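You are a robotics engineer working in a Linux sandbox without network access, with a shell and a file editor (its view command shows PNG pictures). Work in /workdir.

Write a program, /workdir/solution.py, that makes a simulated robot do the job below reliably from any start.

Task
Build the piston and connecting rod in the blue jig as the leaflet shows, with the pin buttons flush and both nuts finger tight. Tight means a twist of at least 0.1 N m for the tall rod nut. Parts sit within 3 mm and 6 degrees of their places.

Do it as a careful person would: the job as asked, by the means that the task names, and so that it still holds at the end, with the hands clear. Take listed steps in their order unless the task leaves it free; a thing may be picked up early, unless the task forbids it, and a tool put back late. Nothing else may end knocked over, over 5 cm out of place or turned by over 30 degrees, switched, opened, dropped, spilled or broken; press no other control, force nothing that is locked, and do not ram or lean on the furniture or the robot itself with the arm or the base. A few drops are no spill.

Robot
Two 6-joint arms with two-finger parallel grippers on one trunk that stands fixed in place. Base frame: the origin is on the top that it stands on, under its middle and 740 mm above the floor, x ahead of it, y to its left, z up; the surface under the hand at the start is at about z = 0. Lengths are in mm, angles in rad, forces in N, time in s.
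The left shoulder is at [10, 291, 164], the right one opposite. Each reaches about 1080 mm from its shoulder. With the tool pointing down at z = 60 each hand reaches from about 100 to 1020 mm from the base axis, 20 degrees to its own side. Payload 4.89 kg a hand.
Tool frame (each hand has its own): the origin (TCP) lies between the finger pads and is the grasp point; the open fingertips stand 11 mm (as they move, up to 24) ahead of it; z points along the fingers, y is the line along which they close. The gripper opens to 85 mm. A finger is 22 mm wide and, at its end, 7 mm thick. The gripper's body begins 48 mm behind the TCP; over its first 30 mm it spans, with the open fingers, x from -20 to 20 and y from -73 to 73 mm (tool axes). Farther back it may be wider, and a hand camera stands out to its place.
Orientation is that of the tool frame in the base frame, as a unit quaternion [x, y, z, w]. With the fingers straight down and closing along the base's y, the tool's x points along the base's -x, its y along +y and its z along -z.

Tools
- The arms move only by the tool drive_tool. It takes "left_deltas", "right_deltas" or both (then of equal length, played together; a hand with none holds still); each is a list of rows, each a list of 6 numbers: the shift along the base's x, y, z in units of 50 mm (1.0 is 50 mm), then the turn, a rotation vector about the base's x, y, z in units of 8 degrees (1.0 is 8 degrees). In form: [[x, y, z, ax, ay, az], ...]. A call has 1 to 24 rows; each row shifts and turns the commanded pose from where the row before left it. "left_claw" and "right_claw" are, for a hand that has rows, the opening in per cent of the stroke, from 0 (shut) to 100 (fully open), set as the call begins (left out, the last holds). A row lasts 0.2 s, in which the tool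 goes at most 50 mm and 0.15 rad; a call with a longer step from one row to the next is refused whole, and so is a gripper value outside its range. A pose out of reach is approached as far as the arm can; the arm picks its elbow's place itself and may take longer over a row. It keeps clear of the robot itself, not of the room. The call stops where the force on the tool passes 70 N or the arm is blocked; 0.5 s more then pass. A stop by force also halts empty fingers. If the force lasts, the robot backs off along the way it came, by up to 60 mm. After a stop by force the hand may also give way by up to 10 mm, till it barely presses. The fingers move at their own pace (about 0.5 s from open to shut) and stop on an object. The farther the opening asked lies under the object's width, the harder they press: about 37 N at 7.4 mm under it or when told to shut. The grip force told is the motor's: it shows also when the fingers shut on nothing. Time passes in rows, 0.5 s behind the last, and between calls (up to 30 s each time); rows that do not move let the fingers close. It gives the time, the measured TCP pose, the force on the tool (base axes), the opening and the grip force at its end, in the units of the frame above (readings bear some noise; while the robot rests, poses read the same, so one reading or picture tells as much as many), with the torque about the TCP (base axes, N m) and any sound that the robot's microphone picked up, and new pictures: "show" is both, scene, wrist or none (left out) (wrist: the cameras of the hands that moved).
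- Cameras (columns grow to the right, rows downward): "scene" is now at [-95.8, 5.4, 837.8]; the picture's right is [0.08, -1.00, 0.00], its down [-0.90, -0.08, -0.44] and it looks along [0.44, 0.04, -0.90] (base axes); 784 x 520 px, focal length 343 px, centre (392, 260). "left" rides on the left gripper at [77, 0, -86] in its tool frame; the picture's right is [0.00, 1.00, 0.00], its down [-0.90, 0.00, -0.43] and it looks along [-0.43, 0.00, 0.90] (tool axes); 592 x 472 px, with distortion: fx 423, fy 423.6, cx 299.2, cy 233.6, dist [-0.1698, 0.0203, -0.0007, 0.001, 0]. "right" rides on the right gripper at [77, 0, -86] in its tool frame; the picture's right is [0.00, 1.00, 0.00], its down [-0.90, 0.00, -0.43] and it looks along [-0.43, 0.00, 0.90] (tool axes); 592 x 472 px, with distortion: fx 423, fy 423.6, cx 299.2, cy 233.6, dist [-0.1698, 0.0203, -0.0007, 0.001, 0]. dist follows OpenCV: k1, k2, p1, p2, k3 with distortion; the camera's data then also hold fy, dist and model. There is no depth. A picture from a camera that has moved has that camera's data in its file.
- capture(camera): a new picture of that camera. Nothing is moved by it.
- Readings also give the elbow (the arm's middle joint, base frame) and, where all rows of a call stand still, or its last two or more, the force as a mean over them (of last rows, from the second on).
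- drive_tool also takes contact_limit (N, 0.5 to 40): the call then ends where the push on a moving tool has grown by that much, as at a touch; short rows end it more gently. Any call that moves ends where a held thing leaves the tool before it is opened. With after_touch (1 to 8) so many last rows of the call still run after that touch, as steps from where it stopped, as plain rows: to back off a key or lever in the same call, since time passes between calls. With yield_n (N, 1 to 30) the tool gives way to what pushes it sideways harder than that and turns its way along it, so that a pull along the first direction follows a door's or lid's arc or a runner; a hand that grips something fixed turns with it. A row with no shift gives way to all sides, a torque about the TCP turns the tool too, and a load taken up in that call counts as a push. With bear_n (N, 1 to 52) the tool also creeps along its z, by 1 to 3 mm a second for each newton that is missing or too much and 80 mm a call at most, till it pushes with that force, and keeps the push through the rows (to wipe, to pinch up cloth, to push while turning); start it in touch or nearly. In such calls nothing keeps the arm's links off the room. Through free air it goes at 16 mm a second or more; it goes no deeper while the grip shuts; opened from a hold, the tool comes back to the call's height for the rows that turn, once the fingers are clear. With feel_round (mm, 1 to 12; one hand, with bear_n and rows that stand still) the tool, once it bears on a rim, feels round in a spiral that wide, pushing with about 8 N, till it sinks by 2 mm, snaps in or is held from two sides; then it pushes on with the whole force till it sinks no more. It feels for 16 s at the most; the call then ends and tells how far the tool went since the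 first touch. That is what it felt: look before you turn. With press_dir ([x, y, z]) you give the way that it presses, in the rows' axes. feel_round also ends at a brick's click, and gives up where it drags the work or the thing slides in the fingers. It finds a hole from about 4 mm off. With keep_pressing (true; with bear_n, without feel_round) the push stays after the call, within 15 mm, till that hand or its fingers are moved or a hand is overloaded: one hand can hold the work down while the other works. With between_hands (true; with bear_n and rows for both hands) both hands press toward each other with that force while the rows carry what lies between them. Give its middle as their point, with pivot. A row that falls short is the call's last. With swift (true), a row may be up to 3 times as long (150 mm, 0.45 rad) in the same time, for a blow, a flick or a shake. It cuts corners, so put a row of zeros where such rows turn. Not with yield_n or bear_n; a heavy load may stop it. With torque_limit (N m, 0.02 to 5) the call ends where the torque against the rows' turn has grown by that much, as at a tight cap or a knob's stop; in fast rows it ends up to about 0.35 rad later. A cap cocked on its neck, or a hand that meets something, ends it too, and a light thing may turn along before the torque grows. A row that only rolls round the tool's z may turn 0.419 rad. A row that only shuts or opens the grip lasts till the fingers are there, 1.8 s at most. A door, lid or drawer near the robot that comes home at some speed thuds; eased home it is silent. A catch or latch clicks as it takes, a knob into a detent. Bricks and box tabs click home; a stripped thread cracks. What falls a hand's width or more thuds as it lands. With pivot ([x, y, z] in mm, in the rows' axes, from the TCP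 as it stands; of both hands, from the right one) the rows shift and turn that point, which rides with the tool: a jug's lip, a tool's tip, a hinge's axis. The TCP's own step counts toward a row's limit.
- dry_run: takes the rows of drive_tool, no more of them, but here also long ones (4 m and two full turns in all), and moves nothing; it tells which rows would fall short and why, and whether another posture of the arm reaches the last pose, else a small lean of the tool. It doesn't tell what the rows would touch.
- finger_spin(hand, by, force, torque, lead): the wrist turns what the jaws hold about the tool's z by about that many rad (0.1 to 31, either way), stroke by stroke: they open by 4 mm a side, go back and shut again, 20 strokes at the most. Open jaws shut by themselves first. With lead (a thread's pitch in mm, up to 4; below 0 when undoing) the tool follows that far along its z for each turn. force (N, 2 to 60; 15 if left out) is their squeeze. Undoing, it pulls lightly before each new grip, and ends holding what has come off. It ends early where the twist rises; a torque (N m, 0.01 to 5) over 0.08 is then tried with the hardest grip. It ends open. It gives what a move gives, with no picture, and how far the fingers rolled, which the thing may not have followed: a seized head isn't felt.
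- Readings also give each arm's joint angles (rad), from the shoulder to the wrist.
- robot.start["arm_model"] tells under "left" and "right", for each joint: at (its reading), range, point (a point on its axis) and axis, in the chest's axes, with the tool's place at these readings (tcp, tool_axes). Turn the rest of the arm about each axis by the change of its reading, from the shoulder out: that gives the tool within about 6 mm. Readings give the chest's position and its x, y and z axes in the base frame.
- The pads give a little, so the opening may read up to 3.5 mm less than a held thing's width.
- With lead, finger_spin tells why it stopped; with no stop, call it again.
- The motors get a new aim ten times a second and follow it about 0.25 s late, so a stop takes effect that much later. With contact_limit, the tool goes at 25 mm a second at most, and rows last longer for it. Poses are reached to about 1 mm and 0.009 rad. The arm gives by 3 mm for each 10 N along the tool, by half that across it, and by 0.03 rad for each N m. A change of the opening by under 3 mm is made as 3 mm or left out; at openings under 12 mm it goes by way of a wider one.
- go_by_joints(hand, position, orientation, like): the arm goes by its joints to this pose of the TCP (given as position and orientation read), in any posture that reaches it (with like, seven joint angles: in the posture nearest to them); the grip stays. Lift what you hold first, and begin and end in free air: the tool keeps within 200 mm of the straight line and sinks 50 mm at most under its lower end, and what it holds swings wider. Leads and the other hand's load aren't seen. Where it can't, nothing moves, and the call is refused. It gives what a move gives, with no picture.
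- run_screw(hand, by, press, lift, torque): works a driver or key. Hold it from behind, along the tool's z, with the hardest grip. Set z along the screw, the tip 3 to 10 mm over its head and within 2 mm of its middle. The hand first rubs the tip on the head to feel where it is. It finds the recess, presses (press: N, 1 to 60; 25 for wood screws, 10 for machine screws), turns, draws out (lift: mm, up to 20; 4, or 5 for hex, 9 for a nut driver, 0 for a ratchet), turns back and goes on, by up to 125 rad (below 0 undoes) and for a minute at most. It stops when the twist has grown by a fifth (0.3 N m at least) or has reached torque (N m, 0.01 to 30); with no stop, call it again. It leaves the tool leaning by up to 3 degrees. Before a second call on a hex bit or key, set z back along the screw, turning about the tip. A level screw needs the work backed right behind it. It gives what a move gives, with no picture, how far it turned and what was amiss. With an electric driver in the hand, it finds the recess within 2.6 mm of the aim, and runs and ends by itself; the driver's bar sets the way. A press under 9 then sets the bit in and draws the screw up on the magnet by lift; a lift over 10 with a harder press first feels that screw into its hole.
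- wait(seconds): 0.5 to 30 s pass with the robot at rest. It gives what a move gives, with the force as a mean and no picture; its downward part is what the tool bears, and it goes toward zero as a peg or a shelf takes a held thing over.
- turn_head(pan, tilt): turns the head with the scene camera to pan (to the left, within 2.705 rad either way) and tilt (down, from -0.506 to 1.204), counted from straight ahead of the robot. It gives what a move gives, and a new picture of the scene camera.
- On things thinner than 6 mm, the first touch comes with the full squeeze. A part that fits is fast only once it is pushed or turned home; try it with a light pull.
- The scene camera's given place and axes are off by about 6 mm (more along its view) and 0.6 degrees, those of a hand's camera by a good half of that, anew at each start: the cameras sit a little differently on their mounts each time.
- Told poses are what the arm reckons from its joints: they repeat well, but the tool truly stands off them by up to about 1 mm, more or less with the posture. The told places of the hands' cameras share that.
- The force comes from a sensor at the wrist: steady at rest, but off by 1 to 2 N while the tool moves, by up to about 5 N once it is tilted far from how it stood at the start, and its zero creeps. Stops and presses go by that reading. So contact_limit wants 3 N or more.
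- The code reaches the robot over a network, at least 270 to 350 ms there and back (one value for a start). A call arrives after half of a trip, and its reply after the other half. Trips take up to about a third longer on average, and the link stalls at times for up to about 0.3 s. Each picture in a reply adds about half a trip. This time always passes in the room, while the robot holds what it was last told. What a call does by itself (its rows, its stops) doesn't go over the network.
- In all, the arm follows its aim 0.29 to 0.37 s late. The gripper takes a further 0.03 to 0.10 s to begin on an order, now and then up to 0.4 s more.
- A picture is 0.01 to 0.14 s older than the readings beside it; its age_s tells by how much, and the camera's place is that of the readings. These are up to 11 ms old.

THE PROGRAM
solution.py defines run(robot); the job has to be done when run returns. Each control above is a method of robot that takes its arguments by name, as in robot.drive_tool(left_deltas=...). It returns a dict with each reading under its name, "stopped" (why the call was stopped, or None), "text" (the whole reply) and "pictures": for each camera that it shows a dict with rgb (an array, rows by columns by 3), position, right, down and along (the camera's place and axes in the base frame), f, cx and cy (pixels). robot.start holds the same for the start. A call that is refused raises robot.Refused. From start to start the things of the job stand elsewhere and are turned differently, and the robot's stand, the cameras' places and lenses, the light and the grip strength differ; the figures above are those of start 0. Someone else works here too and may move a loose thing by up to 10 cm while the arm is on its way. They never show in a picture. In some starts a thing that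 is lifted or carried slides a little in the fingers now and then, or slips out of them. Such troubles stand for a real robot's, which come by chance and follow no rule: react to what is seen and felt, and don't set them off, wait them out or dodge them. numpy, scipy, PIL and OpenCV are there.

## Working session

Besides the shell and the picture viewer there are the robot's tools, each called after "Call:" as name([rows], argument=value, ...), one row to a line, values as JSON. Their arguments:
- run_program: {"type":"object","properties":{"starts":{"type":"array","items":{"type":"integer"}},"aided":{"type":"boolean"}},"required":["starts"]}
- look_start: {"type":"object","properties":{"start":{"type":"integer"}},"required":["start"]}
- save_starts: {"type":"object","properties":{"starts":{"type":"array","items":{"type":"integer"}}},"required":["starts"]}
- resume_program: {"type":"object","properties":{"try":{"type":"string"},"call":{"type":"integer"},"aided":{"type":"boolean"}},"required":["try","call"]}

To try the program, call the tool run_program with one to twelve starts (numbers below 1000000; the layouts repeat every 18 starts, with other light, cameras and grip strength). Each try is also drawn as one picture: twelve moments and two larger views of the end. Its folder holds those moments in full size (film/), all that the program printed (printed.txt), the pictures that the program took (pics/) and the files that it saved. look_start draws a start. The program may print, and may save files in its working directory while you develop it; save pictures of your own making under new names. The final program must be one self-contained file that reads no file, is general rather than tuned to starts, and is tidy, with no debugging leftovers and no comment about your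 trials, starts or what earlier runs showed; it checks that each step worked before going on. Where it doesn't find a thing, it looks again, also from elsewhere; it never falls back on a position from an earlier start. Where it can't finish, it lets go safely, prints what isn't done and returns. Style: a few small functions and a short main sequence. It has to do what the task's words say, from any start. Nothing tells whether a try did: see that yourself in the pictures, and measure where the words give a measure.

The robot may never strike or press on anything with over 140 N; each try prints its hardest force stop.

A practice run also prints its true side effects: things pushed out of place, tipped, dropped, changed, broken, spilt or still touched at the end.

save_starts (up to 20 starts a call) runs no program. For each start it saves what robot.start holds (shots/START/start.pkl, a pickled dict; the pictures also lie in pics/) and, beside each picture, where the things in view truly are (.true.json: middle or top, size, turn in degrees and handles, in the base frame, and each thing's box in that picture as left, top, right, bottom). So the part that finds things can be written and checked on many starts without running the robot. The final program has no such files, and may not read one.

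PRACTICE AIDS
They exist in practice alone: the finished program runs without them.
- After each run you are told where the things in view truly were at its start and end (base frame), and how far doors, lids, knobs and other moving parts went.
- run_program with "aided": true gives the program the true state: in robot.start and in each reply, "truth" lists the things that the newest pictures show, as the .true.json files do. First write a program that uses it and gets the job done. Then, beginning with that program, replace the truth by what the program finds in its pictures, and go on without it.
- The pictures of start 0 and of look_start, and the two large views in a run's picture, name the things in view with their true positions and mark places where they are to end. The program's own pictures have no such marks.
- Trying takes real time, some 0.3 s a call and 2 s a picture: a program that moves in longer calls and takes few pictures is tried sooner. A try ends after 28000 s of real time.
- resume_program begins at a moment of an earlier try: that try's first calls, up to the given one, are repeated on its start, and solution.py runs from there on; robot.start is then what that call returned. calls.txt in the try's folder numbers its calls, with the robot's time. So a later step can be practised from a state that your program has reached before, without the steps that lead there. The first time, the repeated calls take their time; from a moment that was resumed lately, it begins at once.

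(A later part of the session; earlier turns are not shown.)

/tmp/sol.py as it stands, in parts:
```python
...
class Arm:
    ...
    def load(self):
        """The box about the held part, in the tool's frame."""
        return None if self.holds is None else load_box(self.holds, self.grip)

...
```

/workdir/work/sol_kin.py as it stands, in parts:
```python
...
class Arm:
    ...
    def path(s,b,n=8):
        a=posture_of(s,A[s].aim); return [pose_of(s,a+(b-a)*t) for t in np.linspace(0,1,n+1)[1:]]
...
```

View /workdir/start0/pics/000_scene.png

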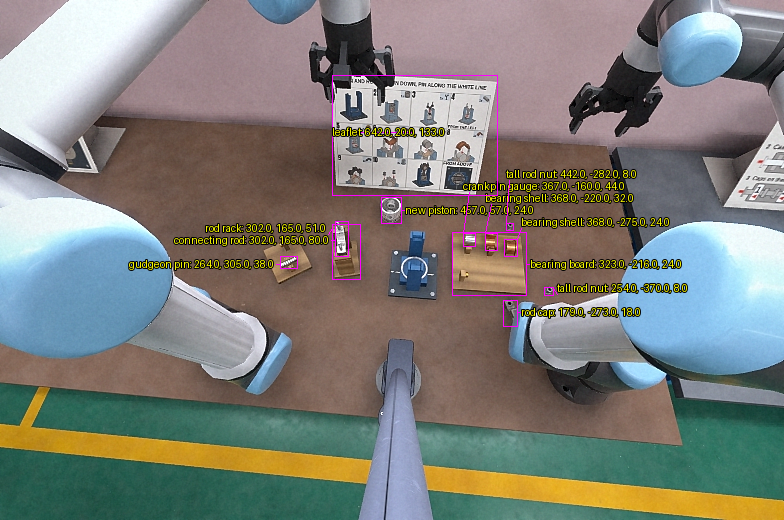

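```bash
cd /workdir; cat work/exp_arm.py; cat work/exp3.py work/exp4.py work/exp5.py work/exp6.py; python3 - <<'E'
import json
d=json.load(open('shots/0/pics/000_scene.true.json')) if __import__('os').path.exists('shots/0/pics/000_scene.true.json') else None
print(json.dumps(d)[:2500])
E
ls shots/0 shots/0/pics
```

```text
CAL={'left':[-1.43,-2.49,3.24,.1,.12,-.17],'right':[-2.33,2.28,-7.32,.11,.21,-.17]}
def grip(yaw, tilt, point, w, edge=0):
    R = turn('z', yaw) @ turn('y', -tilt) @ DOWN
    return shift(*point) @ R @ shift(edge, 0, -tip_reach(w))
class Arm:
    def __init__(s, robot, side):
        s.robot, s.side, s.r = robot, side, robot.start
        s.aim = s.pose
    @property
    def pose(s): return frame(s.r[s.side+'_position'], Rotation.from_quat(s.r[s.side+'_orientation']).as_matrix())
    @property
    def force(s): return np.array(s.r[s.side+'_force'])
    @property
    def width(s): return s.r[s.side+'_width']
    def drive(s, rows, claw=None, **kw):
        if claw is not None: kw[s.side+'_claw'] = float(np.clip(claw/85*100, 0, 100))
        s.r = s.robot.drive_tool(**{s.side+'_deltas': [list(r/[50,50,50,8,8,8]) for r in rows]}, **kw)
        for r in rows: s.aim = stepped(s.aim, r)
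        if s.r['stopped']: s.aim = s.pose
        elif 'contact_limit' not in kw and 'bear_n' not in kw:
            d = step_between(s.aim, s.pose); s.aim = stepped(s.aim, d*(1 if norm(d[:3])>1.5 else 0.5))
        return s.r['stopped']
    def go(s, *poses, pace=45, claw=None, tag=None, **kw):
        rows=[]; a=s.aim
        for b in poses:
            d = step_between(a, b); n = int(max(1, np.ceil(norm(d[:3])/pace), np.ceil(norm(d[3:])/8))); rows += [d/n]*n; a=b
        for i in range(0, len(rows), 24):
            st = s.drive(rows[i:i+24], claw, **kw)
            if st: break
        if tag or st: s.say(tag, poses[-1])
        return st
    def say(s, tag, ref=None):
        extra={k:v for k,v in s.r.items() if not k.startswith(('left_','right_','chest','head','text','truth','pictures','left joints','right joints')) and v is not None and not k.startswith('stopped in')}; extra={k:str(v)[:60] for k,v in extra.items()}
        print(tag, 'off', np.round(step_between(ref, s.pose),1) if ref is not None else s.pose[:3,3], 'F', s.force, 'T', s.r[s.side+'_ft_torque'], 'w', s.width, s.r[s.side+'_grip_force'], extra)
    def settle(s, pose):
        for k in range(2):
            d = step_between(s.pose, pose)
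            if norm(d[:3]) < 0.6 and norm(d[3:]) < 0.5: break
            s.go(pose)
    def jaws(s, w): s.drive([np.zeros(6)], w)
    def over(s, pose, z=240, claw=None):
        up = lambda p: frame((p[0,3], p[1,3], max(p[2,3], z)), p[:3,:3])
        a, b = up(s.aim), up(pose)
        ya, yb = (wrap(heading(-p[:3,0]), 360) for p in (a, b))
        mid = frame((a[:3,3]+b[:3,3])/2, (turn('z', (ya+yb)/2) @ DOWN)[:3,:3])
        s.go(a, mid, b, pose, claw=claw) if abs(ya-yb) > 90 else s.go(a, b, pose, claw=claw)
    def look(s):
        r = s.robot.capture(camera=s.side); v = View(r['pictures'][s.side]); v.pose = v.told @ twist(CAL[s.side])
        v.tool = v.told @ inv(CAMERA); v.blind = finger_shape(s.width).at(v.tool).triangles
        s.truth = r.get('truth')
        return v
def truth(arm, *names):
    for t in arm.truth or []:
        if any(n in t['name'] for n in names): print('   TRUE', t['name'], t['centre'], t['yaw'], t['tilt'], t['foot_top_z'])
def show(tag, T, q=None): print('  ', tag, np.round(T[:3,3],2), np.round(Rotation.from_matrix(T[:3,:3]).as_euler('xyz', degrees=True),2), q)
def cam_at(target, dist, yaw, pitch):
    R = turn('z', yaw) @ turn('y', 25.6-pitch) @ DOWN
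    return shift(*target) @ R @ frame(axes=CAMERA[:3,:3]) @ shift(z=-dist) @ inv(CAMERA)
JIG=shift(271.65,-20.3); RACK=shift(301.56,165.08)@turn('z',12.8); PINB=shift(287.4,321.6)@turn('z',-145.6); BEAR=shift(322.3,-215.5)@turn('z',.43)
FLAT=(2,2,1,0,0,2)
built=SHAPES['piston'].at(shift(z=36))+SHAPES['rod'].at(shift(z=151))
def run(robot):
    L, R = Arm(robot,'left'), Arm(robot,'right')
    L.go(shift(z=200)@L.aim, shift(450,400,400)@DOWN, shift(450,700,450)@turn('z',30)@DOWN)
    j2=shift(271.6,-19.7,0.2)
    g=grip(90,15,(0,5.3,-2.5),14,11)
    for name,board,B,side in (('first button','pin board',PINB,180),('second button','bearing board',BEAR,0)):
        P=B@KEPT[name][1]@turn('x',-4)
        R.over(shift(z=35)@P@g, claw=30); v=R.look()
        B2,q=fit(SHAPES[board]+SHAPES['button'].at(KEPT[name][1]),B,[v],FLAT); show('board',B2,q); P=B2@KEPT[name][1]
        Q,q=fit(SHAPES['button'],P,[v],(.3,1,.3,0,0,0),SHAPES[board].at(B2)); show('button on board',inv(B2)@Q,q); P=P@turn('x',-4)
        R.go(P@g, pace=20); R.settle(P@g); R.jaws(0); R.say('gripped',P@g); R.look()
        R.go(P@shift(y=-18)@g, pace=3, contact_limit=15, tag='out'); R.go(shift(z=30)@R.aim); v=R.look(); truth(R,'button')
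        Q,q=fit(SHAPES['button'],v.tool@inv(g),[v],(.5,2,2,5,0,1)); show('in hand',inv(v.tool@inv(g))@Q,q)
        S=j2@turn('z',side)@shift(z=PIN_LEVEL)
        R.over(S@shift(y=-55)@g); R.settle(S@shift(y=-55)@g); v=R.look()
        j3,q=fit(SHAPES['jig']+built,j2,[v],FLAT,SHAPES['button'].at(v.tool@inv(g))); show('jig',j3,q)
        S=j3@turn('z',side)@shift(z=PIN_LEVEL)
        R.go(S@shift(y=-48)@g); R.settle(S@shift(y=-48)@g); R.say('before',S@g); R.look()
        for y in (-42,-36,-32,-30):
            st=R.go(S@shift(y=y)@g, pace=1.5, contact_limit=10); R.say('in',S@g)
            if st: break
        R.look(); truth(R,'piston','button','gudgeon')
        R.jaws(26); R.go(S@shift(y=-48)@g); R.look(); truth(R,'gudgeon','button')
        push=grip(90,15,(0,0,-2),0,11)
        R.go(S@shift(y=-42)@push, claw=0); R.jaws(0)
        for y in (-30,-28,-26,-24):
            st=R.go(S@shift(y=y)@push, pace=1.5, contact_limit=12); R.say('push',S@push)
            if st: break
        R.go(S@shift(y=-50)@push, claw=30); R.look(); truth(R,'piston','button','gudgeon')
built=SHAPES['piston'].at(shift(z=36))+SHAPES['rod'].at(shift(z=151))
def dry(arm, tag, *poses):
    rows=[]; a=arm.aim
    for b in poses: rows.append(list(step_between(a,b)/[50,50,50,8,8,8])); a=b
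    r=arm.robot.dry_run(**{arm.side+'_deltas':rows}); print('DRY',tag,r['text'][:420].replace('\n',' | '))
def both(L,R,a,b,n,**kw):
    dl,dr=step_between(L.aim,a)/n,step_between(R.aim,b)/n
    r=L.robot.drive_tool(left_deltas=[list(dl/[50,50,50,8,8,8])]*n,right_deltas=[list(dr/[50,50,50,8,8,8])]*n,**kw)
    L.r=R.r=r; L.aim,R.aim=(L.pose,R.pose) if r['stopped'] else (a,b)
    return r['stopped']
def run(robot):
    r0=robot.wait(seconds=0.5); robot.start=r0
    L, R = Arm(robot,'left'), Arm(robot,'right')
    j2=shift(271.7,-20.0,0.2)
    P=PINB@KEPT['first button'][1]@turn('x',-4)
    up=lambda p,z=260: frame((p[0,3],p[1,3],z),p[:3,:3])
    g=grip(90,15,(0,5.3,-2.5),14,11)
    R.go(up(R.aim),shift(400,-330,300)@DOWN)
    g=grip(90,4,(0,5.3,-2.5),14,11)
    dry(L,'left cam head side',up(P@g),P@g)
    name,board,B,side='first button','pin board',PINB,180
    L.go(shift(450,400,350)@DOWN)
    L.over(shift(z=35)@P@g, claw=30); v=L.look()
    B2,q=fit(SHAPES[board]+SHAPES['button'].at(KEPT[name][1]),B,[v],FLAT); show('board',B2,q); P=B2@KEPT[name][1]@turn('x',-4)
    L.go(P@g, pace=20); L.settle(P@g); L.jaws(0); L.say('gripped',P@g); L.look()
    L.go(P@shift(y=-18)@g, pace=3, contact_limit=15, tag='out'); L.go(shift(z=30)@L.aim); v=L.look(); truth(L,'button')
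    Q,q=fit(SHAPES['button'],v.tool@inv(g),[v],(.5,2,2,5,0,1)); show('in hand',inv(v.tool@inv(g))@Q,q)
    S=j2@turn('z',side)@shift(z=PIN_LEVEL)
    L.over(S@shift(y=-62)@g, z=260); L.settle(S@shift(y=-62)@g); v=L.look()
    j3,q=fit(SHAPES['jig']+built,j2,[v],FLAT,SHAPES['button'].at(v.tool@inv(g))); show('jig',j3,q)
    S=j2@turn('z',side)@shift(z=PIN_LEVEL)
    L.go(S@shift(y=-50)@g); L.settle(S@shift(y=-50)@g); L.say('before',S@g); L.look()
    for y in (-44,-40,-36,-33,-31):
        st=L.go(S@shift(y=y)@g, pace=1.5, contact_limit=10); L.say('in',S@g)
        if st: break
    L.look(); truth(L,'piston','button','gudgeon')
    L.jaws(26); L.go(S@shift(y=-52)@g); L.look(); truth(L,'gudgeon','button')
    S0=j2@shift(z=PIN_LEVEL)
    push=grip(90,30,(0,0,-1),0,11)
    L.go(up(L.aim),shift(330,200,260)@DOWN,claw=0); L.over(S@shift(y=-50)@push); L.say('L ready',S@push)
    R.over(S0@shift(y=-50)@push,claw=0); R.say('R ready',S0@push); R.look(); truth(R,'piston','button','gudgeon')
    for y in (-40,-36,-34,-32,-30,-28,-27,-26,-25,-24,-23):
        st=both(L,R,S@shift(y=y)@push,S0@shift(y=y)@push,3,contact_limit=35)
        print(y,'L',np.round(step_between(S@push,L.pose)[:3],1),L.force,'R',np.round(step_between(S0@push,R.pose)[:3],1),R.force,st,L.r.get('sound'),[k for k in L.r if 'sound' in k or 'heard' in k])
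        if st: break
    both(L,R,S@shift(y=-55)@push,S0@shift(y=-55)@push,3,left_claw=40,right_claw=40); L.look(); R.look(); truth(R,'piston','button','gudgeon')
def run(robot):
    r0=robot.wait(seconds=0.5); robot.start=r0
    L, R = Arm(robot,'left'), Arm(robot,'right')
    up=lambda p,z=260: frame((p[0,3],p[1,3],z),p[:3,:3])
    L.go(shift(z=40)@L.aim); L.go(up(L.aim),shift(420,380,400)@DOWN)
    j2=shift(271.7,-20.0,0.2)
    built=SHAPES['piston'].at(shift(z=36))+SHAPES['rod'].at(shift(z=151))
    R.go(up(R.aim))
    flip=turn('y',180)
    CAP=shift(178.7,-272.5)@turn('z',19.5)
    for name,P,seat,g,w in (('lower shell',BEAR@KEPT['lower shell'][1],np.eye(4),grip(0,0,(0,0,-21.5),25),25),
                          ('gauge',BEAR@KEPT['gauge'][1],np.eye(4),grip(0,0,(0,0,-5),25),25),
                          ('upper shell',BEAR@KEPT['upper shell'][1],flip,flip@grip(0,0,(0,0,17.5),25),25),
                          ('cap',CAP,np.eye(4),grip(0,0,(0,0,24.8),19.6),19.6)):
        sh=shape_of(name); print('==',name)
        R.over(shift(z=45)@P@g,z=250,claw=w+14); v=R.look()
        P,q=fit(sh,P,[v],(2,2,.5,0,0,3),SHAPES['bearing board'].at(BEAR)); show('seen',P,q)
        R.go(P@g,pace=20); R.settle(P@g); R.jaws(0); R.say('gripped',P@g)
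        R.go(shift(z=50)@R.aim,pace=15); v=R.look(); truth(R,name.split()[-1])
        Q,q=fit(sh,v.tool@inv(g),[v],(2,.5,2,0,4,0)); show('in hand',inv(v.tool@inv(g))@Q,q)
        g2=inv(Q)@v.tool
        S=j2@shift(z=SPLIT_LEVEL)@seat
        hz=45 if name=='cap' else 32
        R.over(shift(z=hz)@S@g2,z=270); R.settle(shift(z=hz)@S@g2); v=R.look()
        j3,q=fit(SHAPES['jig']+built,j2,[v],FLAT,sh.at(v.tool@inv(g2))); show('jig',j3,q)
        j3[2,3]=.2
        S=j3@shift(z=SPLIT_LEVEL)@seat; R.settle(shift(z=hz)@S@g2)
        for z in (28,18,8,3,0,-3):
            st=R.go(shift(z=z)@S@g2,pace=2.5,contact_limit=8); R.say('down',S@g2)
            if st: break
        R.look(); R.jaws(w+10); R.go(shift(z=45)@R.aim); R.look(); truth(R,name.split()[-1],'connecting')
        built=built+sh.at(shift(z=SPLIT_LEVEL)@seat)
    P=shift(442,-282)@turn('z',53-60); sh=SHAPES['nut']; g=grip(0,0,(0,0,8),13)
    R.over(shift(z=45)@P@g,z=270,claw=30); v=R.look()
    P,q=fit(sh,P,[v],(2,2,.5,0,0,5)); show('nut',P,q)
    R.go(P@g,pace=20); R.settle(P@g); R.jaws(0); R.say('gripped',P@g)
    R.go(shift(z=50)@R.aim,pace=15); v=R.look(); truth(R,'nut')
    Q,q=fit(sh,v.tool@inv(g),[v],(2,.5,2,0,4,0)); show('in hand',inv(v.tool@inv(g))@Q,q)
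    g2=inv(Q)@v.tool
    S=j3@shift(STUD_X,0,SPLIT_LEVEL+STUD_TOP)
    R.over(shift(z=10)@S@g2,z=270); R.settle(shift(z=10)@S@g2); v=R.look()
    j4,q=fit(SHAPES['jig']+built,j3,[v],FLAT,sh.at(v.tool@inv(g2))); show('jig',j4,q)
    for z in (4,1,-1,-3,-5,-8):
        st=R.go(shift(z=z)@S@g2,pace=1.5,contact_limit=6); R.say('down',S@g2)
        if st: break
    R.look(); truth(R,'nut')
    for k in range(4):
        r=robot.finger_spin(hand='right',by=6.28 if k==0 else 25,lead=1.25,torque=0.25); R.r=r; R.aim=R.pose
        print('SPIN',{k:v for k,v in r.items() if not k.startswith(('left','chest','head','text','truth','pictures','right_j','right_el'))})
        R.say('after',S@g2); R.look(); truth(R,'nut')
    print('done')
def dry(arm, tag, *poses):
    rows=[]; a=arm.aim
    for b in poses: rows.append(list(step_between(a,b)/[50,50,50,8,8,8])); a=b
    r=arm.robot.dry_run(**{arm.side+'_deltas':rows}); print('DRY',tag,r['text'][:160].replace('\n',' | ')); return 'every row is in reach' in r
def run(robot):
    r0=robot.wait(seconds=0.5); robot.start=r0
    L, R = Arm(robot,'left'), Arm(robot,'right')
    up=lambda p,z=270: frame((p[0,3],p[1,3],z),p[:3,:3])
    j3=shift(270.6,-19.1,0.2); flip=turn('y',180)
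    built=SHAPES['piston'].at(shift(z=36))+SHAPES['rod'].at(shift(z=151))+SHAPES['shell'].at(shift(z=151))+SHAPES['shell'].at(shift(z=151)@flip)+SHAPES['gauge'].at(shift(z=151))
    L.go(cam_at((272,10,63),330,-60,35))
    def watch(tag):
        L.look(); print(tag,[(t['name'][:5],t['centre']) for t in L.truth if any(n in t['name'] for n in('button','gudg','piston'))])
    watch('start')
    sh=SHAPES['cap']; w=19.6
    P=shift(178.7,-272.5)@turn('z',19.5)
    for yaw,tilt in ((0,-15),(0,-30),(180,0),(180,-15)):
        g=grip(yaw,tilt,(0,0,24.8+11*abs(np.sin(np.radians(tilt)))),19.6)
        if dry(R,(yaw,tilt),up(R.aim),up(P@g),P@g): break
    R.over(shift(z=45)@P@g,z=270,claw=w+14); v=R.look()
    P,q=fit(sh,P,[v],(2,2,.5,0,0,3)); show('seen',P,q)
    R.go(P@g,pace=20); R.settle(P@g); R.jaws(0); R.say('gripped',P@g)
    R.go(shift(z=50)@R.aim,pace=15); v=R.look(); truth(R,'cap')
    Q,q=fit(sh,v.tool@inv(g),[v],(2,.5,2,0,4,0)); show('in hand',inv(v.tool@inv(g))@Q,q)
    g2=inv(Q)@v.tool; S=j3@shift(z=SPLIT_LEVEL)
    R.over(shift(z=45)@S@g2,z=280); R.settle(shift(z=45)@S@g2); v=R.look()
    j4,q=fit(SHAPES['jig']+built,j3,[v],FLAT,sh.at(v.tool@inv(g2))); show('jig',j4,q); j4[2,3]=.2
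    S=j4@shift(z=SPLIT_LEVEL); R.settle(shift(z=45)@S@g2)
    for z in (36,32,28,18,8,3,0,-3):
        st=R.go(shift(z=z)@S@g2,pace=2.5,contact_limit=8); R.say('down',S@g2)
        if st: break
    R.look(); R.jaws(w+10); R.go(shift(z=45)@R.aim); R.look(); truth(R,'cap','connecting'); watch('cap on')
    built=built+sh.at(shift(z=SPLIT_LEVEL)); sh=SHAPES['nut']
    for P,side in ((shift(442,-282)@turn('z',53-60),1),(shift(254,-370)@turn('z',119),-1)):
        for yaw in (0,-60,60,-120,120):
            g=grip(0,0,(0,0,8.5),13); Pk=P@turn('z',yaw)
            if dry(R,yaw,up(R.aim),up(Pk@g),Pk@g): P=Pk; break
        R.over(shift(z=45)@P@g,z=280,claw=30); v=R.look()
        P,q=fit(sh,P,[v],(2,2,.5,0,0,5)); show('nut',P,q)
        R.go(P@g,pace=20); R.settle(P@g); R.jaws(0); R.say('gripped',P@g)
        R.go(shift(z=50)@R.aim,pace=15); v=R.look()
        Q,q=fit(sh,v.tool@inv(g),[v],(2,.5,2,0,4,0)); show('in hand',inv(v.tool@inv(g))@Q,q)
        g2=inv(Q)@v.tool; g2[:3,:3]=g[:3,:3]
        S=j3@shift(side*STUD_X,0,SPLIT_LEVEL+STUD_TOP)
        R.over(shift(z=10)@S@g2,z=280); R.settle(shift(z=10)@S@g2); v=R.look()
        for z in (2,-2,-5,-8):
            st=R.go(shift(z=z)@S@g2,pace=1.5,contact_limit=6); R.say('down',S@g2)
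            if st: break
        R.look(); truth(R,'nut')
        if side==1:
            def roll(deg,claw,lead=0,pace=22,**kw):
                n=int(np.ceil(abs(deg)/pace)); row=np.array([0,0,-lead*abs(deg)/360/n,0,0,deg/n]); keep=R.aim
                R.r=R.robot.drive_tool(right_deltas=[[0]*6]*2+[list(row/[50,50,50,8,8,8])]*n,right_claw=claw/.85,**kw); R.aim=R.pose
                print(' roll',deg,np.round(R.pose[:3,3]-S[:3,3],1),round(heading(-R.pose[:3,0])),R.force,R.r['right_ft_torque'],R.width,R.r['right_grip_force'],R.r['t'],R.r['stopped'])
                return R.r['stopped']
            roll(-90,0,1.25,torque_limit=.15)
            for k in range(10):
                roll(240,17)
                st=roll(-240,0,1.25,torque_limit=.15)
                if k%3==0 or st: R.look(); truth(R,'nut','connecting')
                if st: break
            for k in range(2):
                st=roll(-20,0,0,pace=2,torque_limit=.25); R.look(); truth(R,'nut','connecting','cap')
            R.jaws(20)
        else:
            for k in range(4):
                r=robot.finger_spin(hand='right',by=31,lead=1.25,torque=0.25); R.r=r; R.aim=R.pose
                R.say('after',S@g2); R.look(); truth(R,'nut','connecting')
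                if r['stopped']: break
        R.go(shift(z=40)@R.aim); watch('nut on'); R.go(up(frame(R.aim[:3,3],DOWN[:3,:3]),290))
    R.over(cam_at((272,-50,63),200,90,40),z=290); R.look(); truth(R,'button','piston','nut','cap','shell','gauge')
{"time_s": 0.0, "things": [{"name": "new piston", "centre": [457.0, 57.0, 24.0], "size": [56.0, 56.0, 48.0], "yaw": 179.0, "tilt": 0, "foot_top_z": [0.0, 48.0], "box": [381, 197, 401, 223]}, {"name": "connecting rod", "centre": [302.0, 165.0, 80.0], "size": [20.0, 74.0, 134.0], "yaw": -77.0, "tilt": 0, "foot_top_z": [14.0, 147.0], "box": [335, 221, 348, 256]}, {"name": "gudgeon pin", "centre": [264.0, 305.0, 38.0], "size": [42.0, 14.0, 14.0], "yaw": -56.0, "tilt": 0, "foot_top_z": [31.0, 45.0], "box": [280, 256, 297, 268]}, {"name": "pin button", "centre": [316.0, 332.0, 38.0], "size": [14.0, 14.0, 17.0], "yaw": 124.0, "tilt": 94, "foot_top_z": [30.0, 45.0]}, {"name": "bearing shell", "centre": [368.0, -220.0, 32.0], "size": [25.0, 47.0, 23.0], "yaw": -89.0, "tilt": 0, "foot_top_z": [21.0, 44.0], "box": [485, 233, 497, 250]}, {"name": "crankpin gauge", "centre": [367.0, -160.0, 44.0], "size": [26.0, 33.0, 33.0], "yaw": -89.0, "tilt": 0, "foot_top_z": [27.0, 61.0], "box": [463, 233, 475, 246]}, {"name": "bearing shell", "centre": [368.0, -275.0, 24.0], "size": [25.0, 47.0, 23.0], "yaw": -89.0, "tilt": 180, "foot_top_z": [12.0, 35.0], "box": [504, 239, 517, 256]}, {"name": "rod cap", "centre": [179.0, -273.0, 18.0], "size": [20.0, 75.0, 35.0], "yaw": -70.0, "tilt": 0, "foot_top_z": [0.0, 35.0], "box": [503, 300, 517, 326]}, {"name": "tall rod nut", "centre": [254.0, -370.0, 8.0], "size": [17.0, 17.0, 15.0], "yaw": 149.0, "tilt": 0, "foot_top_z": [0.0, 15.0], "box": [544, 287, 553, 295]}, {"name": "tall rod nut", "centre": [442.0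, -282.0, 8.0], "size": [17.0, 17.0, 15.0], "yaw": 23.0, "tilt": 0, "foot_top_z": [0.0, 15.0], "box": [506, 223, 513, 230]}, {"name": "leaflet", "centre": [642.0, 20.0, 133.0], "size": [420.0, 193.0, 265.0], "yaw": -90.0, "tilt": 0, "foot_top_z": [0.0, 265.0], "box": [332, 75, 497, 195]}, {"name": "rod rack", "centre": [302.0, 165.0, 51.0], "size": [68.0, 104.0, 102.0], "yaw": -77.0, "tilt": 0, "foot_top_z": [0.0, 102.0], "box": [332, 224, 360, 279]}, {"name": "bearing board", "centre": [323.0, -216.0, 24.0], "size": [190.0, 170.0, 47.0], "yaw": -89.0, "tilt": 0, "foot_top_z": [0.0, 47.0], "box": [452, 232, 526, 295]}]}
shots/0:
pics
start.pkl

shots/0/pics:
000_left.json
000_left.png
000_left.true.json
000_right.json
000_right.png
000_right.true.json
000_scene.json
000_scene.png
000_scene.true.json
```

```bash
cd /workdir; ls runs | tr '\n' ' '; echo; tail -n 42 runs/010_start0/printed.txt | cut -c1-200; echo; grep -v DRY runs/012_start0/printed.txt | cut -c1-220 | sed -n '14,70p'
```

```text
002_start0 003_start0 004_start0 005_start0 006_start0 007_start0 008_start0 009_start0 010_start0 011_start0 012_start0 013_start0 014_start0 015_start1 015_start10 015_start11 015_start12 015_start2 015_start3 015_start4 015_start5 015_start6 015_start7 015_start8 015_start9 016_start13 016_start14 016_start15 016_start16 016_start17 
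DRY left cam head side every row is in reach
   board [ 2.8710e+02  3.2039e+02 -6.0000e-02] [  -0.      0.   -145.65] 0.8514423966407776
gripped off [ 0.2  0.6 -0.2 -0.2 -0.   0.1] F [0.2 0.2 0.7] T [-0.02, 0.03, 0.03] w 13.9 37.1 {'t': '247.9'}
out off [ 0.7 -0.7 -0.3  0.3 -0.   0.1] F [ 0.3 -0.2  0.1] T [0.02, 0.03, 0.01] w 13.9 36.8 {'t': '250.6'}
   TRUE pin button [306.0, 346.0, 68.0] 94.0 93 [60.0, 75.0]
   TRUE pin button [272.0, -37.0, 63.0] -41.0 88 [55.0, 70.0]
   in hand [-0.32 -0.07 -0.59] [-1.51 -0.    0.12] 0.6269084811210632
   jig [271.93 -21.11   0.38] [-0.    0.   -0.24] 0.6766442060470581
before off [-0.1 50.1 -0.3  0.1 -0.   0. ] F [ 0.3  0.1 -0.1] T [-0.01, 0.05, 0.02] w 13.9 36.9 {'t': '258.1'}
in off [ 0.5 44.2  0.   0.1 -0.   0. ] F [0.3 0.8 0.2] T [-0.12, 0.06, 0.01] w 13.9 36.8 {'t': '260.6'}
in off [ 1.  40.4 -0.2  0.1 -0.   0. ] F [ 0.2  1.2 -0.2] T [-0.15, 0.04, 0.02] w 13.9 37.1 {'t': '262.2'}
in off [ 0.1 36.6  0.2  0.1 -0.   0. ] F [ 0.   0.6 -0.2] T [-0.07, 0.05, 0.01] w 13.9 37.6 {'t': '263.8'}
in off [ 0.7 33.3  0.   0.1 -0.   0. ] F [ 0.3  0.7 -0.1] T [-0.08, 0.07, 0.01] w 13.9 36.7 {'t': '265.1'}
in off [ 0.7 31.4 -0.1  0.1 -0.   0. ] F [ 0.4  0.7 -0.2] T [-0.04, 0.08, 0.01] w 13.9 37.1 {'t': '266.5'}
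   TRUE new piston [272.0, -20.0, 60.0] -90.0 0 [36.0, 84.0]
   TRUE gudgeon pin [273.0, -21.0, 63.0] 89.0 8 [55.0, 71.0]
   TRUE pin button [273.0, 4.0, 63.0] 58.0 93 [56.0, 71.0]
   TRUE pin button [272.0, -40.0, 63.0] 3.0 90 [55.0, 70.0]
   TRUE gudgeon pin [272.0, -21.0, 63.0] 90.0 8 [55.0, 71.0]
   TRUE pin button [273.0, 5.0, 62.0] 31.0 99 [52.0, 71.0]
   TRUE pin button [272.0, -40.0, 63.0] -9.0 89 [55.0, 70.0]
L ready off [ 0.2 50.  -0.1  0.  -0.  -0.2] F [-0.4  0.5  0.7] T [-0.03, -0.05, 0.08] w 0.0 29.7 {'t': '278.6'}
R ready off [ -0.9 -49.2   0.5  -0.2   0.1   0. ] F [-0.1 -1.3 -0.4] T [0.22, -0.01, 0.05] w 0.0 29.6 {'t': '283.4'}
   TRUE new piston [272.0, -20.0, 60.0] -90.0 0 [36.0, 84.0]
   TRUE gudgeon pin [272.0, -21.0, 63.0] 90.0 8 [55.0, 71.0]
   TRUE pin button [273.0, 5.0, 62.0] 31.0 99 [52.0, 71.0]
-40 L [ 0.3 40.  -0.6] [-0.4  0.9  0.7] R [  0.4 -39.7  -0.6] [ 0.4 -2.1 -1.1] None None []
-36 L [ 0.4 36.1 -0.8] [-0.7  1.1  0.4] R [  0.  -35.7  -0.5] [ 0.2 -1.6 -0.8] None None []
-34 L [ 0.5 34.  -0.8] [-1.2  0.7  0.2] R [  0.  -33.9  -0.6] [ 0.3 -1.7 -1. ] None None []
-32 L [ 0.3 32.1 -0.8] [-1.   0.8  0.2] R [  0.2 -31.1   0.2] [-0.2 -2.  -1. ] None None []
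-30 L [ 0.5 29.8 -0.7] [-1.   0.9  0.5] R [  0.1 -29.5  -0.3] [ 0.4 -2.1 -0.7] None None []
-28 L [ 0.4 27.6 -0.5] [-0.9  0.8  0.3] R [  0.5 -27.2  -0.4] [ 0.1 -2.1 -0.9] None None []
-27 L [ 0.3 27.  -0.8] [-0.6  2.1  0.6] R [  0.3 -26.6  -0.5] [ 0.  -3.7 -0.5] None None []
-26 L [-0.1 26.8 -0.6] [-0.6  4.7  0.1] R [  0.2 -26.5  -0.5] [ 0.  -6.2 -0.5] None None []
-25 L [ 0.1 26.6 -0.7] [-0.3  8.   0.2] R [  0.2 -26.4  -0.5] [ 0.2 -9.5 -0.3] None None []
-24 L [ 0.1 26.5 -0.7] [-0.9 11.9  1.1] R [  0.2 -26.2  -0.4] [  0.1 -12.9   0. ] None None []
-23 L [ 0.2 26.5 -0.7] [-1.  12.1  1.4] R [  0.2 -26.2  -0.4] [  0.1 -12.9   0.1] None None []
   TRUE new piston [272.0, -20.0, 60.0] -91.0 0 [36.0, 84.0]
   TRUE pin button [272.0, -2.0, 63.0] -4.0 89 [55.0, 71.0]
   TRUE pin button [272.0, -39.0, 63.0] -7.0 89 [55.0, 70.0]

None off [ 0.3  0.2  3.3 -0.4 -0.2 -0.1] F [ 0.  -0.7  1.1] T [-0.08, -0.13, 0.09] w 20.1 36.8 {'stopped': 'stopped in row 2 (right hand): the force on the tool changed', 't': '444.5'}
down off [ 0.3  0.2  0.3 -0.4 -0.2 -0.1] F [ 0.  -0.7  1.1] T [-0.08, -0.13, 0.09] w 20.1 36.8 {'stopped': 'stopped in row 2 (right hand): the force on the tool changed', 't': '444.5'}
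   TRUE connecting rod [272.0, -20.0, 117.0] -90.0 0 [51.0, 184.0]
   TRUE rod cap [272.0, -19.0, 169.0] -90.0 0 [151.0, 186.0]
cap on [('new p', [272.0, -20.0, 60.0]), ('pin b', [272.0, -1.0, 63.0])]
   nut [ 4.4154e+02 -2.8093e+02  3.0000e-02] [ 0.   -0.   -6.61] 0.9512194991111755
gripped off [-0.  -0.1 -0.5  0.3 -0.   0.2] F [0.1 0.3 0.3] T [-0.02, -0.01, 0.02] w 12.9 36.5 {'t': '456.0'}
   in hand [ 0.68 -0.09  0.28] [ 0.   -1.57 -0.  ] 0.6607496738433838
down off [0.5 0.5 2.  0.1 0.  0. ] F [0.3 0.5 0.1] T [-0.06, 0.02, 0.02] w 12.9 37.0 {'t': '465.9'}
down off [-0.   0.1 -2.2  0.1  0.   0. ] F [-0.2  0.   0.4] T [0.02, -0.06, 0.02] w 12.9 36.8 {'t': '467.5'}
down off [ 0.1  0.1 -5.   0.1  0.   0. ] F [0.  0.4 0.4] T [-0.06, 0.0, 0.03] w 12.9 36.9 {'t': '468.9'}
down off [ 0.3 -0.3 -6.1  0.1  0.   0. ] F [-0.9 -0.8  5.2] T [-0.1, 0.02, 0.01] w 12.9 36.7 {'t': '470.2'}
   TRUE tall rod nut [301.0, -19.0, 186.0] 30.0 0 [178.0, 193.0]
 roll -90 [ 1.3  0.9 26.4] -90 [ 2.7 -0.2  4.9] [-0.08, 0.05, 0.03] 12.9 36.8 473.1 None
 roll 240 [ 0.2  0.3 24.2] 150 [-0.4  0.   0.1] [0.0, -0.09, 0.03] 17.2 0.1 477.3 None
 roll -240 [ 0.6 -0.3 23.5] -90 [ 0.  -2.4  1. ] [-0.12, -0.06, 0.03] 12.9 36.7 481.3 None
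   TRUE connecting rod [272.0, -20.0, 117.0] -90.0 1 [51.0, 184.0]
   TRUE tall rod nut [300.0, -19.0, 185.0] 60.0 1 [177.0, 193.0]
 roll 240 [ 0.6  0.5 22.9] 150 [0.  0.1 0.3] [0.0, -0.01, 0.02] 17.2 0.1 485.6 None
 roll -240 [ 0.7 -0.2 22.2] -90 [ 0.  -2.5  0.7] [-0.15, -0.01, 0.04] 12.9 36.2 489.5 None
 roll 240 [ 0.8  0.2 22. ] 150 [0.  0.1 0.3] [-0.01, -0.01, 0.01] 17.2 0.2 493.1 None
 roll -240 [ 0.4 -0.3 21.2] -90 [-0.4  0.1  0.4] [-0.02, -0.08, 0.05] 12.9 36.3 496.9 None
 roll 240 [ 0.5 -0.1 21. ] 150 [-0.2  0.4  0.2] [-0.06, -0.02, 0.03] 17.2 0.1 500.4 None
 roll -240 [ 0.6  0.2 20.4] -90 [-0.1 -1.9  1.1] [-0.16, -0.02, 0.04] 12.9 36.9 504.2 None
   TRUE connecting rod [272.0, -20.0, 117.0] -90.0 0 [51.0, 184.0]
   TRUE tall rod nut [300.0, -19.0, 182.0] 60.0 0 [175.0, 190.0]
 roll 240 [ 0.3  0.4 19.7] 150 [0.3 0.2 0.2] [-0.02, 0.03, 0.04] 17.2 0.0 508.4 None
 roll -240 [ 0.6 -0.1 18.7] -90 [ 0.4 -2.1  0.7] [-0.12, 0.01, 0.05] 12.9 36.8 512.3 None
 roll 240 [-7.3 17.4 21.2] 123 [ 0.2 -0.1  0.4] [0.03, -0.02, 0.03] 17.5 0.2 516.0 stopped in row 13 (right hand): the force on the tool passed its limit at 72 N (the readings are from after the stop); the commanded pose
 roll -240 [-7.9 18.4 20.9] -118 [0.1 0.4 0.2] [-0.07, -0.02, 0.04] 0.0 29.5 519.7 None
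 roll 240 [-10.2  22.1  21.3] 122 [-6.9 12.7  2.2] [0.23, 0.06, -0.22] 16.8 0.1 523.6 None
 roll -240 [-7.7 18.2 19.8] -118 [-0.1  0.6  0.4] [-0.07, -0.04, 0.03] 0.0 29.7 527.4 None
   TRUE connecting rod [272.0, -20.0, 117.0] -90.0 0 [51.0, 184.0]
   TRUE tall rod nut [301.0, -20.0, 181.0] 59.0 0 [174.0, 189.0]
 roll 240 [-10.6  22.6  20.4] 122 [-7.6 13.6  2.7] [0.17, 0.2, -0.26] 16.8 0.1 531.8 None
 roll -240 [-7.4 18.5 18.7] -118 [0.2 0.5 0. ] [-0.07, 0.02, 0.04] 0.0 29.8 535.5 None
 roll 240 [-10.5  22.4  19.5] 122 [-8.7 15.4  2.4] [0.21, 0.23, -0.3] 16.8 0.2 539.3 None
 roll -240 [-7.6 18.6 17.5] -118 [ 0.3  0.6 -0.1] [-0.08, 0.04, 0.02] 0.0 30.4 543.1 None
 roll 240 [-9.7 22.5 18.8] 122 [-6.7 15.   1.8] [0.24, 0.16, -0.3] 16.8 0.0 547.0 None
 roll -240 [-7.8 18.1 16.5] -118 [0.1 1.  0.1] [-0.13, -0.03, 0.03] 0.0 30.0 550.7 None
   TRUE connecting rod [272.0, -20.0, 117.0] -90.0 0 [51.0, 184.0]
   TRUE tall rod nut [301.0, -20.0, 180.0] 166.0 0 [173.0, 188.0]
 roll -20 [-6.2 17.6 16.8] -132 [-3.1  7.5  0.9] [-0.01, 0.07, 0.01] 0.0 29.3 554.6 None
   TRUE connecting rod [272.0, -20.0, 118.0] -90.0 1 [51.0, 185.0]
   TRUE rod cap [272.0, -21.0, 169.0] -90.0 1 [151.0, 187.0]
   TRUE tall rod nut [301.0, -21.0, 180.0] 166.0 1 [173.0, 188.0]
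 roll -20 [-3.5 15.7 17.8] -135 [-28.5  42.3   3.7] [0.5, 0.26, -0.24] 0.0 29.6 558.5 None
   TRUE connecting rod [272.0, -20.0, 118.0] -90.0 2 [51.0, 186.0]
   TRUE rod cap [273.0, -21.0, 169.0] -90.0 2 [151.0, 188.0]
   TRUE tall rod nut [302.0, -22.0, 181.0] 166.0 2 [173.0, 189.0]
nut on [('new p', [272.0, -19.0, 60.0]), ('pin b', [272.0, 1.0, 63.0])]
None off [ 15.7   9.9 -17.4 -10.4   2.9 -25.3] F [0.6 1.  0.2] T [-0.08, 0.02, 0.0] w 20.1 0.0 {'stopped': 'stopped in row 17 (left hand): the force on the tool passed ', 't': '567.6', 'stops so far': '2, the hardest at 
   nut [ 2.5411e+02 -3.6946e+02  5.0000e-02] [  0.    -0.   119.63] 0.9159663915634155
gripped off [-0.2 -0.5 32.1 -0.4  1.7  1.4] F [0.3 0.2 0.6] T [-0.01, 0.01, 0.03] w 0.0 29.7 {'t': '582.0', 'stops so far': '2, the hardest at 81 N'}
   in hand [1.19 0.02 0.67] [-0.   0.5  0. ] 0.0
down off [ 0.1 -0.3  2.3 -0.3 -0.3  0.1] F [0.3 0.3 0.2] T [-0.04, 0.01, 0.04] w 0.0 29.9 {'t': '594.7', 'stops so far': '2, the hardest at 81 N'}
down off [ 0.3  0.  -1.7 -0.3 -0.2  0.1] F [-0.1  0.6  0.6] T [-0.09, -0.05, 0.04] w 0.0 29.5 {'t': '596.3', 'stops so far': '2, the hardest at 81 N'}
```

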